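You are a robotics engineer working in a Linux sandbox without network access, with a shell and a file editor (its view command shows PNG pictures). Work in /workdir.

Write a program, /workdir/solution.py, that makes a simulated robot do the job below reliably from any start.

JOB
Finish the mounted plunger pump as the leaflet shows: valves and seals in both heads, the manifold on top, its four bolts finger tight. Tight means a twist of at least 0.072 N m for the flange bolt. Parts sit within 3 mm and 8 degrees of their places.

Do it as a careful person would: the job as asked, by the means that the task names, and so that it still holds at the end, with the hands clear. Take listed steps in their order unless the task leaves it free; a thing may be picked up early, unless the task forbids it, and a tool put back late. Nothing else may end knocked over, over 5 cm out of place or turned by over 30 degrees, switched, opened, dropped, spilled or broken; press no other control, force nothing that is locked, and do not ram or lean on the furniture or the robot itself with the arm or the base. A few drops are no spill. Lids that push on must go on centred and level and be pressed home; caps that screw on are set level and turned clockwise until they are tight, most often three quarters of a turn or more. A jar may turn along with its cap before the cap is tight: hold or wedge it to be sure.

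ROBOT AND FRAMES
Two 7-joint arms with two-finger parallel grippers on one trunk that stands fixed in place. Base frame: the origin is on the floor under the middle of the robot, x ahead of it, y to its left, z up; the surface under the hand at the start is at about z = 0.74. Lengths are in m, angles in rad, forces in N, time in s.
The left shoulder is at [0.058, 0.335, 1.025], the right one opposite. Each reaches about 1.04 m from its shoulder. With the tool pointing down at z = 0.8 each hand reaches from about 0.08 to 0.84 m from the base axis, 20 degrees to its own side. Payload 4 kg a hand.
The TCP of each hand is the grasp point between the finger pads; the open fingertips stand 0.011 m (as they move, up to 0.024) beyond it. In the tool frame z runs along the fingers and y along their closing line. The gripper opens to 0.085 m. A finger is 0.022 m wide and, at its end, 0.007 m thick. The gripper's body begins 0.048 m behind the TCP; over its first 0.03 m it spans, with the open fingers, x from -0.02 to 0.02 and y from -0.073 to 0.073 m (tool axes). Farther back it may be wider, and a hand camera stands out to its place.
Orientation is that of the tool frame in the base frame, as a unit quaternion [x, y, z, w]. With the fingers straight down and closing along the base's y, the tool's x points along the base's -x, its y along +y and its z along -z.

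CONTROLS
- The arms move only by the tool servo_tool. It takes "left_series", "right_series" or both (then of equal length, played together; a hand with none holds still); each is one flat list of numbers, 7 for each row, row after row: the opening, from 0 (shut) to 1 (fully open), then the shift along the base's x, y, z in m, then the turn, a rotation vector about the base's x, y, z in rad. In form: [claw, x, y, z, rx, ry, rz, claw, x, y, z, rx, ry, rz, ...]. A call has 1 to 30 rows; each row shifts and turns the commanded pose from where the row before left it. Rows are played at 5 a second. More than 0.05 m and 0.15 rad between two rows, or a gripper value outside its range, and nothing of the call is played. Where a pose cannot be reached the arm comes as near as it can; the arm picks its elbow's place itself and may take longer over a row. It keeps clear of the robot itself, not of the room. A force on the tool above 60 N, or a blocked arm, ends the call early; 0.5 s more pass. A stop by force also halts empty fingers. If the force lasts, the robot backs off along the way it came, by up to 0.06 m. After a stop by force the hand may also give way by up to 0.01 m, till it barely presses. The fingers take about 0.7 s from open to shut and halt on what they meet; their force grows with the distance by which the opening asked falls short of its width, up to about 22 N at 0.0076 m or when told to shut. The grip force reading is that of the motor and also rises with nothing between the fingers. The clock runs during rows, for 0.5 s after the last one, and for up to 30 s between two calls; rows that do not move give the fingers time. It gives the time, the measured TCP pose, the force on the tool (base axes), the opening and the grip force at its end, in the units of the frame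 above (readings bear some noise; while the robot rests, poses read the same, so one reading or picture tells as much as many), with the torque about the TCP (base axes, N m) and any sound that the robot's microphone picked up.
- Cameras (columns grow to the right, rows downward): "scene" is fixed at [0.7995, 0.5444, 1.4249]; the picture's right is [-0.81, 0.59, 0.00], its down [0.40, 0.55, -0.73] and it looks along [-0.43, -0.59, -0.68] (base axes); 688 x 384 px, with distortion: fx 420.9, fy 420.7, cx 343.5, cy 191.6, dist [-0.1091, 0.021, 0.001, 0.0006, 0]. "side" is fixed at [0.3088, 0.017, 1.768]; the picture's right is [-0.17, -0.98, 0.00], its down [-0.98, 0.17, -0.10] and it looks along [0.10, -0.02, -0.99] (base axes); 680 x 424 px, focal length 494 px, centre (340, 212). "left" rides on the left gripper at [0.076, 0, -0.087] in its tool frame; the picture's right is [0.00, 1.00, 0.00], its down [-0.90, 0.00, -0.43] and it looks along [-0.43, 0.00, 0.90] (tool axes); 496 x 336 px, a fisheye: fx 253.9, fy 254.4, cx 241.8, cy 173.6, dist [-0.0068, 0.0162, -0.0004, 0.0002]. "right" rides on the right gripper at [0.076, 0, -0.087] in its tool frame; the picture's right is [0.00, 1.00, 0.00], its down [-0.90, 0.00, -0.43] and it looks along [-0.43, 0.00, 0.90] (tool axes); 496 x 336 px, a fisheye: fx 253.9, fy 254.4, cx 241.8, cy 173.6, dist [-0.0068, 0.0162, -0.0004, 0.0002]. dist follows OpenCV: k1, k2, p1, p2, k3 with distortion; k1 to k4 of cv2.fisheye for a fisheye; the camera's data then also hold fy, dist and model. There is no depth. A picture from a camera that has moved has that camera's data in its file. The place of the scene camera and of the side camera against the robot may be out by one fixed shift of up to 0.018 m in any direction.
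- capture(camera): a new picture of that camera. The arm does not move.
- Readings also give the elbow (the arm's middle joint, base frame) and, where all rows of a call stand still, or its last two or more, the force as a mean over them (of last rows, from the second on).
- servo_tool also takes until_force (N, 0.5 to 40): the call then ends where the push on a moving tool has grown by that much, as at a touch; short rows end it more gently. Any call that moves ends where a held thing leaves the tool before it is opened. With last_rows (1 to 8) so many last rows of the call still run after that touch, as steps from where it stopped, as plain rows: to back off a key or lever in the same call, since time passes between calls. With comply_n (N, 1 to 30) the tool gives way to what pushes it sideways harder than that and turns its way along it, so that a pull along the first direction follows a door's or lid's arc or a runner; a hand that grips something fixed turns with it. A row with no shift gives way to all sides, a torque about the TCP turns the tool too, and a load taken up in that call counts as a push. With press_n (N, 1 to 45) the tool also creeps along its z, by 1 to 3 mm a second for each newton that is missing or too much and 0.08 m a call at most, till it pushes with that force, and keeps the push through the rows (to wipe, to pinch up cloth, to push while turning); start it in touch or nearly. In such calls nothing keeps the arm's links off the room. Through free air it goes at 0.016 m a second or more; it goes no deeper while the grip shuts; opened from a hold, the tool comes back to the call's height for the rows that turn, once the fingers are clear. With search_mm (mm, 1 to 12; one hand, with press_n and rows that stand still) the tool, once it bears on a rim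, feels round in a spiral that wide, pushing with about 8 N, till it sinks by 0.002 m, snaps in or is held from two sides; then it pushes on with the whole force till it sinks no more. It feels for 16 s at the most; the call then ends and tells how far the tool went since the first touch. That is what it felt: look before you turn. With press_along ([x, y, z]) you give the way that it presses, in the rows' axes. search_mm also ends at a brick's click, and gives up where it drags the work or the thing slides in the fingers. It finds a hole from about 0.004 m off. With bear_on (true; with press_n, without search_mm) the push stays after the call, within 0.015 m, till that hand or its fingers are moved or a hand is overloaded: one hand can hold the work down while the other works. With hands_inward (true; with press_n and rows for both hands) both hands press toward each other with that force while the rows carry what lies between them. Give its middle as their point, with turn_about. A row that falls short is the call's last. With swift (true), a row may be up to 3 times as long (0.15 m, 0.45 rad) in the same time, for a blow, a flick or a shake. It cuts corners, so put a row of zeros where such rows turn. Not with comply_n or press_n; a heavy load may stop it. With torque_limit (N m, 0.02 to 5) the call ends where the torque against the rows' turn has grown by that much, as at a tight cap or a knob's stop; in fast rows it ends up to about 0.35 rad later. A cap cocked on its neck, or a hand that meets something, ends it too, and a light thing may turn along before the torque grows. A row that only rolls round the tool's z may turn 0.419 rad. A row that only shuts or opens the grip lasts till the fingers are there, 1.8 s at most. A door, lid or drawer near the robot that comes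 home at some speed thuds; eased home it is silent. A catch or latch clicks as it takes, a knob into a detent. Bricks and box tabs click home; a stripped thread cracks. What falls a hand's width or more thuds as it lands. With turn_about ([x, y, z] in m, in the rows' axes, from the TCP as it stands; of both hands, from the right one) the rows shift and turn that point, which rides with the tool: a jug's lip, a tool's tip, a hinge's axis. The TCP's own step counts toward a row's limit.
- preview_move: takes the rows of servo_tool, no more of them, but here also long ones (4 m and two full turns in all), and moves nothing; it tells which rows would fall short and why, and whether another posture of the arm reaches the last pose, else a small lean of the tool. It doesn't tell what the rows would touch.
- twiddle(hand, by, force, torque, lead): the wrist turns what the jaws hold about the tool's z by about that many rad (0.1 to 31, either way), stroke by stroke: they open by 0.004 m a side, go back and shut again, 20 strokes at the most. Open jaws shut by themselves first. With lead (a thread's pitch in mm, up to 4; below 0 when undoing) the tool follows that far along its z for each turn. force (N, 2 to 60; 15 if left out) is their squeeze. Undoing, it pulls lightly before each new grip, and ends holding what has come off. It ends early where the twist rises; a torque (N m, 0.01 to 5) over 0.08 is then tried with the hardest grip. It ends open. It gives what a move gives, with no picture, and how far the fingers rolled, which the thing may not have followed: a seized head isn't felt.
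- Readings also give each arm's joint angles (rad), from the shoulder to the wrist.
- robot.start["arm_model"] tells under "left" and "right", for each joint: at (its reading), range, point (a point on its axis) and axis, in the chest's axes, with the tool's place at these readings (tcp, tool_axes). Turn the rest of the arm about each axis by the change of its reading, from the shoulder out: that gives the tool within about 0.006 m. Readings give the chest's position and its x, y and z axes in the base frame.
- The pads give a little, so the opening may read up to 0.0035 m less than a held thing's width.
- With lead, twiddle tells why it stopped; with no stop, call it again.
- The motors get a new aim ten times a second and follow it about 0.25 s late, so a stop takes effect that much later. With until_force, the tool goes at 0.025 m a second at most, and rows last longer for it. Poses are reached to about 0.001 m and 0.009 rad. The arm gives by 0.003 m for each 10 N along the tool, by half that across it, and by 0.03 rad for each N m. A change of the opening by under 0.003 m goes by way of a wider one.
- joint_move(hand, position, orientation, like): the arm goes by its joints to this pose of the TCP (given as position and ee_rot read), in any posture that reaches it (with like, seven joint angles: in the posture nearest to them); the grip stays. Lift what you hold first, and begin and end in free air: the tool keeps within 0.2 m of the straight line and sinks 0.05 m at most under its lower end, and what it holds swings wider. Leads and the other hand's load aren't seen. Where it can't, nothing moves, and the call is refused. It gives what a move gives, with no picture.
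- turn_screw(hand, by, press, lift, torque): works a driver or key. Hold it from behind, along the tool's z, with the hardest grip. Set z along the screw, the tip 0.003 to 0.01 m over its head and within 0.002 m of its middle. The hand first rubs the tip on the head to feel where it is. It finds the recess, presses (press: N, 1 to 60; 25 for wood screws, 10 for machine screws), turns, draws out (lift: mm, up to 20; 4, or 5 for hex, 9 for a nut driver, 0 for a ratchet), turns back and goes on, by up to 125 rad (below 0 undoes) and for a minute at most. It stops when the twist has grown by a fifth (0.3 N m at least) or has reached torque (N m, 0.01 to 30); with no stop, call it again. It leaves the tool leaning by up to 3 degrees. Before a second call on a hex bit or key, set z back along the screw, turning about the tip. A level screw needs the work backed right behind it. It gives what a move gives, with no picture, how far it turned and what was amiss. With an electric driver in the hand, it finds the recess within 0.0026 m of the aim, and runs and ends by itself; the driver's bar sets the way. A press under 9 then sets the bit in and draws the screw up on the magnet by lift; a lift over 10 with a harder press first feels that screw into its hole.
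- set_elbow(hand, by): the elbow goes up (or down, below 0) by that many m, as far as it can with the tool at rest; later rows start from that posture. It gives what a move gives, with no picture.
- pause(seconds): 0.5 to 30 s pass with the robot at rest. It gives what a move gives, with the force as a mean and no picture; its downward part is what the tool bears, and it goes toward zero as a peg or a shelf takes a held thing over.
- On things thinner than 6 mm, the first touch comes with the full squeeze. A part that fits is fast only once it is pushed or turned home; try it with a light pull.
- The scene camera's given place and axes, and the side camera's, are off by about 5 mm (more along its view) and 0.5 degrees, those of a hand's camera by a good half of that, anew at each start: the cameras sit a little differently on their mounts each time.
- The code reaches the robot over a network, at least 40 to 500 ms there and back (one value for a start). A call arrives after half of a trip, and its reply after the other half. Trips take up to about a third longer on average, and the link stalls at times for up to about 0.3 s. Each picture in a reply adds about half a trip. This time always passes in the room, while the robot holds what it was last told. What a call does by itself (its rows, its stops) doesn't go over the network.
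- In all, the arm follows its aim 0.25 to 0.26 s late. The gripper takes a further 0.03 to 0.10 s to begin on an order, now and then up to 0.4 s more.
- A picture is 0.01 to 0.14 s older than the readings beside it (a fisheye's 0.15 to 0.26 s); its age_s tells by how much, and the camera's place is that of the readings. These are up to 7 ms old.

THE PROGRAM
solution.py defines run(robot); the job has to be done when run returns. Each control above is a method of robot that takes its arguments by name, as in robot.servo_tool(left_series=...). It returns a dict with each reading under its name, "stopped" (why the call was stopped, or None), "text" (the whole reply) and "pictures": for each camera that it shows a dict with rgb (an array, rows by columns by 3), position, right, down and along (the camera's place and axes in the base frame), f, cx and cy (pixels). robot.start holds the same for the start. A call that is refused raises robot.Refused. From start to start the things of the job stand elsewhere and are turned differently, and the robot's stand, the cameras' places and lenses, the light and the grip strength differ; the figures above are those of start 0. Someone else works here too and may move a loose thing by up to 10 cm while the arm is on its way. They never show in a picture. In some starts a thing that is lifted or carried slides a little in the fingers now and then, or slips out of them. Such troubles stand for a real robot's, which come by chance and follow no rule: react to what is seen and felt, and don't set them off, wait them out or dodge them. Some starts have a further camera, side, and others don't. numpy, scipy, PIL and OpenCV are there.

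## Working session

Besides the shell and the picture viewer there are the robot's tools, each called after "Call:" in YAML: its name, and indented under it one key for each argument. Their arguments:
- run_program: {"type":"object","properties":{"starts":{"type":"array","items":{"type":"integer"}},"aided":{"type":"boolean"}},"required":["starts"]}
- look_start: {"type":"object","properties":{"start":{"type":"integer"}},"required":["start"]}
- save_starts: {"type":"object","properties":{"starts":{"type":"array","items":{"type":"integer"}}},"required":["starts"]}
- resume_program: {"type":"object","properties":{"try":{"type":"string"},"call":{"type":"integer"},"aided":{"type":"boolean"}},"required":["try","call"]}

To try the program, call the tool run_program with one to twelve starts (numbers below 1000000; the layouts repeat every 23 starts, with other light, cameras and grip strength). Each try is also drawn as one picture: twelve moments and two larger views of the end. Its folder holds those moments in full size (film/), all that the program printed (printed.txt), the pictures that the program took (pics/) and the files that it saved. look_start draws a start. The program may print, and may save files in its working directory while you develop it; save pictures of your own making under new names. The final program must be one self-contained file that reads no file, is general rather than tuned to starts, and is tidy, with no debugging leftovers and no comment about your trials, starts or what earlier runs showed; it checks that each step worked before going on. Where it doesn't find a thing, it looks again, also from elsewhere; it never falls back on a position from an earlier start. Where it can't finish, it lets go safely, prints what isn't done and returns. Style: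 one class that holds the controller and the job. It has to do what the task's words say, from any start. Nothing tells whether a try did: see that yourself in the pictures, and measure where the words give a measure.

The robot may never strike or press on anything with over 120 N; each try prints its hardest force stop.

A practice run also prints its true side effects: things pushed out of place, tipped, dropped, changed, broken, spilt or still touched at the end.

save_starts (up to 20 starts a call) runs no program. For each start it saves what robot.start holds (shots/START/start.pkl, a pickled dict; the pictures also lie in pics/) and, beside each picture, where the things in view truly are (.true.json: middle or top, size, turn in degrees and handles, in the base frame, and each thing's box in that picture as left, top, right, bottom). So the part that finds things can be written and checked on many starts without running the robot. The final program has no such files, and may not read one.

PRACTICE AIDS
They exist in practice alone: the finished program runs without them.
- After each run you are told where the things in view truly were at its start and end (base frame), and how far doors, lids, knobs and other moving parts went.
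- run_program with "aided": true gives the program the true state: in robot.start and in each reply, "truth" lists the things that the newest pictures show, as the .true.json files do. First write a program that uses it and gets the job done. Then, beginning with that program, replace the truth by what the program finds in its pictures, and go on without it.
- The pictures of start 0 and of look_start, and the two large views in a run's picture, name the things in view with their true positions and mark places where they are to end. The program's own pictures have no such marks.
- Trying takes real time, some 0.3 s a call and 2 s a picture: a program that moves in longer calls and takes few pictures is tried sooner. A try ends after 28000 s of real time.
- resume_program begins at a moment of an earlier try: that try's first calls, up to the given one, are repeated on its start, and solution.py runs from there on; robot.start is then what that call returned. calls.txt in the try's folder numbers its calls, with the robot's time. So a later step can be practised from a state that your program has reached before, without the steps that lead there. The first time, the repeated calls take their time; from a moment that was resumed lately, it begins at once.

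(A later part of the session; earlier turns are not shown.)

```bash
cd /workdir && cat parts.py; cat hook.py drop.py ov.sh ed.py
```

```text
# ---------------------------------------------------------------- the small parts

PART_OUTLINES = {"blue": arc(0.0072, 40), "white": arc(0.0082, 40), "bolt": polygon(6, 0.0065),
                 "seal": np.vstack([arc(0.0124, 40), arc(0.0083, 20)])}


def likeness(kind, tone):
    """How much each tone looks like the top of a part of that kind, from 0 to 1."""
    red, green, blue = np.moveaxis(tone, -1, 0)
    if kind == "blue":
        return ramp(blue - red, 0.8, 1.2)
    if kind == "brass":
        return ramp(green - blue, 0.1, 0.35) * ramp(red - green, 0.2, 0.08)
    if kind == "seal":
        return ramp(-red, 0.1, 0.4) * ramp(blue - red, 1.1, 0.8)
    grey = ramp(blue - red, 0.05, 0.25) * ramp(blue - red, 1.1, 0.8) * ramp(red - green, 0.1, -0.05)
    return grey * ramp(green, 0.1, 0.45) if kind == "white" else grey


def evidence(views, colours, plane, heights):
    """The edges on a plane, and how much its points look like each of the colours, as means over the views."""
    edges, likes, weights = 0.0, 0.0, 0.3
    for view in views:
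        field, weight = edge_field(view, plane)
        weight = weight * in_sight(view, plane, heights)
        tone = sample(view.tone, plane_pixels(view, plane))
        edges, weights = edges + weight * field, weights + weight
        likes = likes + weight * np.array([likeness(colour, tone) for colour in colours])
    return edges / weights, likes / weights


def mean_over(values, shape):
    """The mean of the values under a shape laid at each point."""
    return cv2.filter2D(values, -1, shape / shape.sum())


def part_scores(views, kind, plane, heights):
    """For each point of a plane, how well edges and colours fit the top of an upright part of that kind there."""
    step = plane[1, 0, 0] - plane[0, 0, 0]
    edges, (like,) = evidence(views, [kind], plane, heights)
    radius = PARTS[kind].radius
    distance = np.linalg.norm(grid((0, 0, 0), 0.02, step), axis=-1)
    inside = (distance < radius - 0.001) & (distance > (0.009 if kind == "seal" else 0))
    around = (distance > radius + 0.003) & (distance < radius + 0.007)
    contrast = mean_over(like, inside) - 0.7 * mean_over(like, around)
    outline = arc(0.007, 40) if kind == "bolt" else PART_OUTLINES[kind]
    return np.sqrt(np.maximum(match(edges, outline, step), 0) * np.maximum(contrast, 0))


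def fallen_scores(views, kind, plane, heights, yaws):
    """For each yaw and each point of a plane, how well edges and colours fit a part on its side there."""
    step = plane[1, 0, 0] - plane[0, 0, 0]
    colours, lengths, radii = zip(*FALLEN[kind].pieces)
    edges, likes = evidence(views, colours, plane, heights)
    ends = np.cumsum([-NECK, *lengths])
    outline = np.vstack([[(x, side * radius, 0, 1) for side in (1, -1) for x in np.arange(start + 0.001, end, 0.001)]
                         + [(x, y, 1, 0) for y in np.arange(0.001 - radius, radius, 0.001)]
                         for x, start, end, radius in zip(ends[::2], ends, ends[1:], radii)])
    scores = []
    for yaw in yaws:
        x, y, _ = np.moveaxis(turned(grid((0, 0, 0), ends[-1] + 0.008, step), -yaw), -1, 0)
        gaps = [np.max([start - x, x - end, np.abs(y) - radius], 0) for start, end, radius in zip(ends, ends[1:], radii)]
        around = (np.minimum(*gaps) > 0.002) & (np.minimum(*gaps) < 0.006)
        terms = [match(edges, spun(outline, yaw), step)]
        for like, gap, beyond in zip(likes, gaps, (x < ends[0], x > ends[2])):
            beside = np.max([mean_over(like, around & side & (gap < 0.006)) for side in (y > 0, y < 0, beyond)], 0)
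            terms.append(mean_over(like, gap < -0.001) - beside)
        scores.append(np.cbrt(np.maximum(terms, 0).prod(0)))
    return np.array(scores)


def in_sight(view, plane, heights):
    """Which points of a plane nothing hides from the view."""
    free = ~hidden(heights, view.eye, plane[::4, ::4])
    return np.repeat(np.repeat(free, 4, 0), 4, 1)[:plane.shape[0], :plane.shape[1]]


def postures(kind, floor):
    """How a small part rests over a floor, as laid out and after a fall: what it then counts as, and its top."""
    if kind == "seal":
        return [(kind, TABLE + PARTS[kind].rest), (kind, floor + PARTS[kind].height)]
    return [(posture, floor + SIZES[posture].rest) for posture in (kind, f"fallen {kind}")]


def scan(views, kind, centre, half, step, heights):
    """Poses of a small part on a grid about centre, each with its best yaw, and their scores."""
    plane = grid(centre, half, step)
    if kind in PARTS:
        return np.dstack([plane, 0 * plane[..., 0]]), part_scores(views, kind, plane, heights)
    yaws = np.radians(np.arange(0, 360, 15 if step > 0.001 else 5))
    scores = fallen_scores(views, kind, plane - (0, 0, FALLEN[kind].height / 2), heights, yaws)
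    return np.dstack([plane, yaws[scores.argmax(0)]]), scores.max(0)


def floor_at(heights, point):
    """The height of what a small part rests on there: the table, the dish or the bottom of the block's holes."""
    return min(height_at(heights, point), KERB)


def find_parts(views, dropped, centre, half, maps):
    """All that looks like a small part on the table, in the dish or in the block, as laid out or as dropped."""
    seen = []
    for part in PARTS:
        kind, top = postures(part, TABLE + 0.001)[dropped]
        poses, scores = scan(views, kind, (*centre, top), half, 0.0012, maps[0])
        ground = height_at(maps[7 if kind == "fallen bolt" else 0], poses)
        scores *= (ground < KERB) | ((kind == "bolt") & (np.abs(ground - BLOCK_TOP) < 0.001))
        scores *= 1.3 if kind in ("fallen blue", "fallen white") else 1
        window = 61 if kind == "fallen bolt" else 9
        tops = (scores > 0.45) & (scores == cv2.dilate(scores, np.ones((window, window))))
        for pose, score in zip(poses[tops], scores[tops]):
            _, pose[2] = postures(part, floor_at(maps[0], pose))[dropped]
            seen.append(Record(kind=kind, pose=pose, score=score))
    return seen


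def choose_parts(seen, wanted):
    """Of the parts seen, the best ones that lie apart, up to the number wanted of each kind."""
    apart = []
    for part in sorted(seen, key=lambda part: -part.score):
        if all(np.linalg.norm((part.pose - other.pose)[:2]) > 0.014 for other in apart):
            apart.append(part)
    return [part for kind in PARTS for part in [part for part in apart if upright(part.kind) == kind][:wanted[kind]]]


def best_near(views, kind, centre, within, step, heights):
    """The best pose of a small part within that distance of centre, with its kind and score."""
    poses, scores = scan(views, kind, centre, within + (0.02 if kind in PARTS else 0.04), step, heights)
    scores *= np.linalg.norm(poses[..., :3] - centre, axis=-1) <= within
    return Record(kind=kind, pose=poses[np.unravel_index(scores.argmax(), scores.shape)], score=scores.max())


def locate_part(views, part, heights):
    """A small part, upright or fallen, with its exact pose near where it is thought to be, or None."""
    trials = (postures(upright(part.kind), floor_at(heights, part.pose)) if part.pose[2] < LOOSE_TOP
              else [(part.kind, part.pose[2])])
    best = max((best_near(views, kind, np.r_[part.pose[:2], top], 0.037 if kind == "fallen bolt" else 0.012,
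                          0.0006 if kind in PARTS else 0.001, heights) for kind, top in trials),
               key=lambda trial: trial.score)
    if best.score < 0.4:
        return None
    if best.kind in FALLEN:
        return best
    outline = PART_OUTLINES[best.kind]
    if best.kind == "bolt":
        best.pose[3] = find_outline(views, outline, best.pose, 0.012, np.radians(np.arange(0, 60, 5)), 0.0004)[0][3]

    def scene(pose):
        return [(view, *placed(outline, pose)) for view in views]

    rise = 0.003 if best.kind == "seal" else 0.001
    best.pose, found = fit_edges(scene, best.pose, [0.002, 0.002, rise, 0.1], (3, 3, 2, 1.5))
    return best if sum(share.mean() > 0.4 for share in found) > 1 else None


def is_still_there(view, thing, maps):
    """Whether the view, unless something hides the thing from it, shows it where it was."""
    if thing.kind != "manifold":
        return (hidden(maps[7], view.eye, thing.pose[:3])
                or best_near([view], thing.kind, thing.pose[:3], 0.003, 0.0008, maps[0]).score > 0.25)
    end = min(flange_middles(thing.pose), key=lambda end: (end - view.eye) @ view.axes[:, 1])
    pose, score = find_outline([view], MANIFOLD_OUTLINE, end, 0.045, thing.pose[3:], 0.001)
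    return hidden(maps[11], view.eye, end) or (score > 0.2 and np.linalg.norm(pose[:3] - end) < 0.004)


def share_like(view, kind, top):
    """How much of the middle of a part's top, if it stood there, has the colour of that kind."""
    return likeness(kind, sample(view.tone, project(view, grid(top, 0.003, 0.0005)))).mean()


def locate_block(views, guess):
    """The bolt block with its exact pose near guess, or None."""
    def scene(pose):
        return [(view, *placed(BLOCK_OUTLINE, pose)) for view in views]

    pose, found = fit_edges(scene, guess, [0.003, 0.003, 1e-4, 0.05], (5, 3, 2, 1.5))
    return Record(kind="block", pose=pose) if max(share.mean() for share in found) > 0.5 else None


# ---------------------------------------------------------------- the pump's and the manifold's ends

def right_way_round(views, pose, mark, radius):
    """The pose, turned half round if need be so that a round mark lies at that place of its frame."""
    def score(trial):
        plane = grid(trial[:3] + turned(mark, trial[3]), 0.024, 0.001)
        return match(mean_edge_field(views, plane), arc(radius, 60), 0.001)[20:29, 20:29].max()

    return max((pose, pose + (0, 0, 0, np.pi)), key=score)


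def locate_manifold(views, guess, rise):
    """The level manifold with its exact pose near guess, whose height may be off by rise, or None."""
    outline = both_ends(MANIFOLD_OUTLINE)

    def scene(pose):
        return [(view, *placed(outline, pose)) for view in views]

    pose, found = fit_edges(scene, guess, [0.004, 0.004, rise, 0.03], (6, 4, 3, 2, 1.5))
    shares = np.reshape(found, (len(views), 2, -1)).mean(2)
    return Record(kind="manifold", pose=pose) if shares.max(0).min() > 0.45 else None


# ---- development harness (not part of the final program)
import pickle as _pk, time as _tm, traceback as _tb, builtins as _bi
_OUT=[]
def print(*a):
    _OUT.append(f'[{_Spy.now:7.1f}] '+' '.join(str(x) for x in a)); open('out.txt','w').write('\n'.join(_OUT)+'\n')
class _Spy:
    now=0
    def __init__(s,r):
        s._r=r;s.start={k:v for k,v in r.start.items() if k!='truth'};s.Refused=r.Refused;s.truth0=r.start.get('truth');s.truth=s.truth0
        s.log=[dict(n=0,name='start',args={},reply=s._slim(r.start))]
    def _slim(s,r):
        d={k:v for k,v in r.items() if k!='pictures'}
        d['pictures']={c:{k:v for k,v in p.items() if k!='rgb'} for c,p in (r.get('pictures') or {}).items()}
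        d['text']='\n'.join(l for l in r.get('text','').split('\n') if not l.startswith(('left_','right_','chest','time_s','truth')))
        return d
    def __getattr__(s,name):
        f=getattr(s._r,name)
        def g(**k):
            import inspect
            who='<'.join(x.function for x in inspect.stack(0)[1:7] if x.function not in('_call','call','run','<lambda>','<listcomp>'))
            try: r=f(**k)
            except Exception as e:
                s.log.append(dict(n=len(s.log),name=name,args=k,reply=None,who=who,err=str(e)));raise
            s.log.append(dict(n=len(s.log),name=name,args=k,reply=s._slim(r),who=who));_Spy.now=r.get('time_s',_Spy.now)
            s.truth=r.get('truth',s.truth)
            if len(s.log)%40==0: s.save()
            return {k:v for k,v in r.items() if k!='truth'}
        return g
    def save(s): _pk.dump(s.log,open('log.pkl','wb'))
_run=run
def run(robot):
    spy=_Spy(robot)
    try: _run(spy)
    except Exception: print(_tb.format_exc())
    finally:
        spy.save();_bi.print(_OUT[-1][-300:] if _OUT else '')

_lower=PumpJob.lower
def _dropping(self,seat):
    if not hasattr(self,'rng'):
        self.rng=np.random.default_rng(int(abs(self.state['left_position'][0])*1e5));self.dropped=set()
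    if self.pump.pose[0]<.66 and seat.floor==FLANGE and seat.kind in PARTS and seat.kind not in self.dropped:
        self.dropped.add(seat.kind)
        grip,maps=self.held.grip,self.maps()
        poses,costs=seat_poses(seat,grip,maps);goal=poses[np.argmin(np.minimum(costs,20)+effort(self.pose(grip.hand),poses)+100*(reach_slack(grip.hand,poses)<0))]
        stops=self.route(grip.hand,self.above(grip.hand,goal,maps),maps)
        path=np.vstack(between([self.pose(grip.hand),*np.repeat(stops,3,axis=0)],.04,.135))[:30]
        k=self.rng.integers(3,6);rows=self.rows(grip.hand,path[:k+3]);rows[k:,0]=(SIZES[seat.kind].width+.004)/STROKE
        self.call("servo_tool",**{grip.hand+"_series":rows.ravel().tolist()});self.still(3)
        print('#drop',seat.kind,k,path[min(k,len(path)-1)].round(3))
    return _lower(self,seat)
PumpJob.lower=_dropping
# short overview of a run
grep -vE "#stroke |# block|# dish|#manifold|#pump|#leaflet|#touch|#blue|#insert|#at pick" runs/$1/out.txt | sed -e 's/array//g' -e 's/  */ /g' | cut -c1-${2:-170}
def sub(s,a,b):
    assert s.count(a)==1,(s.count(a),a)
    return s.replace(a,b)
def cut(s,a,b,new):
    i=s.index(a);j=s.index(b,i) if b else len(s)
    return s[:i]+new+s[j:]
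class F:
    def __init__(s,n): s.n=n
    def __enter__(s): s.s=open(s.n).read();return s
    def sub(s,a,b): s.s=sub(s.s,a,b)
    def cut(s,a,b,new): s.s=cut(s.s,a,b,new)
    def __exit__(s,t,*a):
        if t is None: open(s.n,'w').write(s.s)
```

```bash
cd /workdir && sed -n 280,318p job.py; ls runs | tail -20; cat fake.py; cat t10.py; cat t15.py; cat t20.py
```

```text
            if not any(map(self.is_missing, (*PARTS, "manifold"))) and all(part.score > 0.5 for part in parts):
                return True
        return False

    def survey(self):
        """Find everything on the table, looking from more places as long as something is missing."""
        views = self.overview(INNER_STATIONS)
        if not self.measured:
            views += self.measure_pump(views)
        if self.read_table(views):
            return
        views += self.overview(OUTER_STATIONS)
        if self.read_table(views):
            return
        for side in (-1, 1):
            for x, y in ((0.07, 0.08), (0, 0.18), (-0.06, 0.12), (-0.13, 0.07)):
                spot = self.on_pump(x, side * y, -0.07)
                views.append(self.look(nearer_hand(spot), spot, farther=0.08))
        self.read_table(views)

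    def locate(self, hand, thing, yaw=None):
        """Look at a thing from near, from more places if need be, and correct its pose."""
        maps, views = self.maps(thing), []
        for _ in range(3):
            if thing.kind == "manifold":
                for end in flange_middles(thing.pose):
                    views.append(self.look(hand, end, yaw, views[-2:-1], farther=0.03))
                found = locate_manifold(self.mounted(views), thing.pose, 0.0003)
            else:
                for _ in range(1 if views else 2):
                    views.append(self.look(hand, thing.pose, yaw, views, maps=maps))
                found = (locate_block(self.mounted(views), thing.pose) if thing.kind == "block"
                         else locate_part(self.mounted(views), thing, maps[0]))
            print('#located', thing.kind, None if found is None else (found.pose.round(4), ((found.pose - thing.pose)[:3] * 1000).round(1), found.kind))
            if found:
                thing.kind, thing.pose = found.kind, found.pose
                return
        raise RuntimeError(f"the {NAMES[thing.kind]} is not where it was")

016_start265
016_start267
016_start268
016_start270
016_start271
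016_start272
017_start276
017_start281
017_start283
017_start285
017_start289
017_start296
018_start299
018_start300
018_start304
018_start306
018_start308
018_start312
018_start319
018_start323
# kinematic stand-in to exercise the planner offline: perception comes from the truth
import sys,time,numpy as np,pickle
import core
from core import *
from lay import truth,PUMP
def world(s):
    T=[Record(kind='pump',pose=np.r_[PUMP[s],FLANGE,0])]
    for t in truth(s):
        n=t['name'];c=np.array(t['centre'][:2]);a=np.radians(t['yaw']);u=np.array([np.cos(a),np.sin(a)]);top=t['foot_top_z'][1]
        k=[k for k in('blue','white','seal','block','bolt','dish','manifold','leaflet') if k in n][0]
        p={'manifold':np.r_[c-.0155*u,.764,a+np.pi/2],'leaflet':np.r_[c-turned([.0965,0],a+np.pi/2),TABLE,a+np.pi/2],'bolt':np.r_[c,top,a+np.pi/6]}.get(k,np.r_[c,top,a])
        T.append(Record(kind=k,pose=p))
    return T
class Robot:
    Refused=ValueError
    def __init__(s,n):
        s.start={k:v for k,v in pickle.load(open(f'shots/{n%23}/start.pkl','rb')).items() if k!='pictures'};s.st=dict(s.start);s.t=0;s.held=0.015;s.pics=0;s.tw=0
    def joint_move(s,hand,position,orientation,like):
        s.st[hand+'_position']=np.array(position);s.st[hand+'_ee_rot']=np.array(orientation);return dict(s.st,stopped=None)
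    def servo_tool(s,**k):
        if 'torque_limit' in k:
            s.tw+=1
            if s.tw%4 in(3,0):
                for h in SIDE:
                    if h+'_series' in k: s.st[h+'_grip_width']=.0133
                return dict(s.st,stopped='torque')
        for h in SIDE:
            if h+'_series' in k:
                R=np.reshape(k[h+'_series'],(-1,7));assert len(R)<=30
                for r in R:
                    assert np.linalg.norm(r[1:4])<=.05 and np.linalg.norm(r[4:])<=(.15 if r[1:4].any() else .419),r
                    s.st[h+'_position']=np.add(s.st[h+'_position'],r[1:4]);s.st[h+'_ee_rot']=(Rotation.from_rotvec(r[4:])*Rotation.from_quat(s.st[h+'_ee_rot'])).as_quat()
                s.st[h+'_grip_width']=r[0]*.085 or s.held
        s.t+=.2*len(R)+.8;return dict(s.st,stopped=None)
    def capture(s,camera):
        s.pics+=1;s.t+=.4;A=Rotation.from_quat(s.st[camera+'_ee_rot']).as_matrix()
        return dict(pictures={camera:Record(eye=s.st[camera+'_position']+A@[.076,0,-.087],hand=camera)})
def play(n,T,log=False):
    R=Robot(n);J=PumpJob(R);out=[]
    core.print=lambda *a:out.append(' '.join(map(str,a)))
    core.make_view=lambda p,*a:p;J.mounted=lambda v:v
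    def fp(v): J.pump=T[0];J.fixed+=[t for t in T if t.kind in('pump','leaflet')]+[Record(kind="edges", pose=J.on_pump(0, 0, KERB - FLANGE))];return True
    def rt(v):
        if not J.loose and not J.fitted: J.loose=[t for t in T if t.kind not in('pump','leaflet')]
        return True
    J.find_pump=fp;J.read_table=rt;core.calibrate=lambda v,p:(p,J.mounts,np.ones(len(v)));core.ATTEMPTS=1
    core.locate_part=lambda v,p,*a:p;core.locate_manifold=lambda v,g,*a:Record(kind='manifold',pose=g);core.locate_block=lambda v,g:Record(kind='block',pose=g);core.is_still_there=lambda *a:True;core.share_like=lambda *a:1
    pk,tc,sw=J.pick,J.touch,J.put_away
    def pick(p): R.held=SIZES[p.thing.kind].width;return pk(p)
    def touch(*a,**k): h=R.held;R.held=0;tc(*a,**k);R.held=h;return 0
    def stow(b,k,*a): out.append('#away:'+k.replace(' ','_'));sw(b,k,*a);out.append(f'#put {b.pose.round(3)}')
    J.pick=pick;J.touch=touch;J.put_away=stow;t=time.time()
    J.run()
    if log: print('\n'.join(o for o in out if o.startswith(('#plan','#put','#room','#slid'))))
    print(n,round(R.t),R.pics,round(time.time()-t),[o for o in out if o.startswith(('Tro','Try','The h'))][:2],' '.join(o.split()[1][:2]+o.split()[2] if o[1]=='p' else o if o[1]=='r' else o.split()[0] for o in out if o.startswith(('#away','#slid','#room')) or o.startswith('#plan') and float(o.split()[2])>2.5),[o.split()[-2] for o in out if o.startswith('#strokes')],flush=True)
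if __name__=='__main__':
  for n in map(int,sys.argv[1:]): play(n,world(n),len(sys.argv)==2)
from dev import *
import core,re
from core import *
def mounts(run):
    s=[l for l in open(f'/workdir/runs/{run}/out.txt') if 'array' in l and 'pump' in l][0]
    M=[np.array(eval(m))/1000 for m in re.findall(r'array\((\[.*?\])\)',s)]
    return dict(zip(SIDE,M))
def views(run):
    L=spylog(run);M=mounts(run);out=[];st=L[0]['reply']
    for e in L:
        if e['reply'] and 'left_grip_width' in e['reply']: st=e['reply']
        if 'file' in e:
            h=e['args']['camera'];out.append(Record(e=e,st=st,h=h,who=e['who'],t=st['time_s'],M=M[h]))
    return out
def get(r):
    p=pic(r.e);v=remounted(make_view(p,r.h,r.st[r.h+'_grip_width']),r.M);v.rgb=p['rgb'];return v
def truth(r,name): return [x for x in (r.e['reply'].get('truth') or r.st.get('truth') or []) if name in x['name']]
if __name__=='__main__':
    R=views('013_start133');ims=[];lab=[]
    for r in R:
        T=truth(r,'block')
        if not T: continue
        c=np.r_[T[0]['centre'][:2],.768];v=get(r)
        if np.linalg.norm(v.eye-c)>.24: continue
        P=grid(c,.06,.0004);ims.append(sample(v.rgb,project(v,P)));lab.append(f"{r.t:.0f} {r.who[:12]} {T[0]['yaw']}")
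    show(ims[:10],5,1,labels=lab);print(T)
from t13 import *
import glob,os,pickle
def calib(run):
    f=f'runs/{run}/cal.pkl'
    if not os.path.exists(f):
        R=views(run);V=[raw(r) for r in R[:22]];p,M,_=calibrate(V,calibrate(V[:12],first(run))[0]);pickle.dump((p,M),open(f,'wb'))
    return pickle.load(open(f,'rb'))
def load(run):
    p,M=calib(run);R=views(run)
    for r in R: r.M=M[r.h]
    return R,p
KIND={'blue suction valve':'blue','white delivery valve':'white','black port seal':'seal','flange bolt':'bolt','delivery manifold':'manifold','drilled bolt block':'block','red valve dish':'dish'}
def things(r):
    out=[]
    for x in r.e['reply'].get('truth') or []:
        k=KIND.get(x['name'])
        if k: out.append(Record(kind=k,pose=np.r_[x['centre'][:2],x['centre'][2]+x['size'][2]/2,np.radians(x['yaw'])],tilt=x['tilt'],x=x))
    return out
RUNS=[os.path.basename(d) for d in sorted(glob.glob('runs/01[56]_*'))]
if __name__=='__main__':
  ims=[];lab=[]
  for run in RUNS:
    R,p=load(run);tones=[]
    B=[t for t in things(R[5]) if t.kind=='bolt'];V=[get(r) for r in R[:12]]
    for b in B:
        b.pose[2]=.782
        vs=sorted(V,key=lambda v:-sight(v,grid(b.pose,.001,.001),project(v,grid(b.pose,.001,.001))).mean())[:3]
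        tones+=[sample(v.tone,project(v,grid(b.pose,.003,.001))).mean((0,1)) for v in vs]
    for v in vs[:2]: ims.append(sample(v.rgb,project(v,grid(b.pose,.025,.0005))));lab.append(run[-3:])
    T=np.array(tones);print(run[-3:],'b-r',np.percentile(T[:,2]-T[:,0],[0,50,100])*100,'r-g',np.percentile(T[:,0]-T[:,1],[0,50,100])*100,'g',np.percentile(T[:,1],[0,50,100])*100)
  show(ims,12,1.2,labels=lab)
from t15 import *
import ast
DROPS=[os.path.basename(d) for d in sorted(glob.glob('runs/017_*'))]
def fallen(run):
    R,p=load(run);out=[]
    L=[(float(l[1:8]),ast.literal_eval(l.split('#fallen')[1].strip())) for l in open(f'runs/{run}/out.txt') if '#fallen' in l]
    for i,(t,x) in enumerate(L):
        t1=L[i+1][0] if i+1<len(L) else 1e9
        out.append((x,[r for r in R if t+.05<r.t<=t1+.05 and r.who.startswith('capture<look')][:3]))
    O=[r for r in R if 'overview' in r.who][-12:]
    return p,O,out
if __name__=='__main__':
    ims=[];lab=[]
    for run in DROPS[int(sys.argv[1]):int(sys.argv[2])]:
        p,O,F=fallen(run);VO=[get(r) for r in O]
        for x,rs in F:
            c=np.array(x['centre']);P=grid(c,.03,.0004)
            vs=sorted(VO,key=lambda v:-sight(v,grid(c,.001,.001),project(v,grid(c,.001,.001))).mean())[:1]+[get(r) for r in rs]
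            for v in (vs+vs)[:4]: ims.append(np.clip(sample(v.rgb,project(v,P)),0,255));lab.append(f"{run[-3:]} {x['name'][:5]} {x['yaw']:.0f} {x['tilt']}")
    show(ims,8,1,labels=lab)
```

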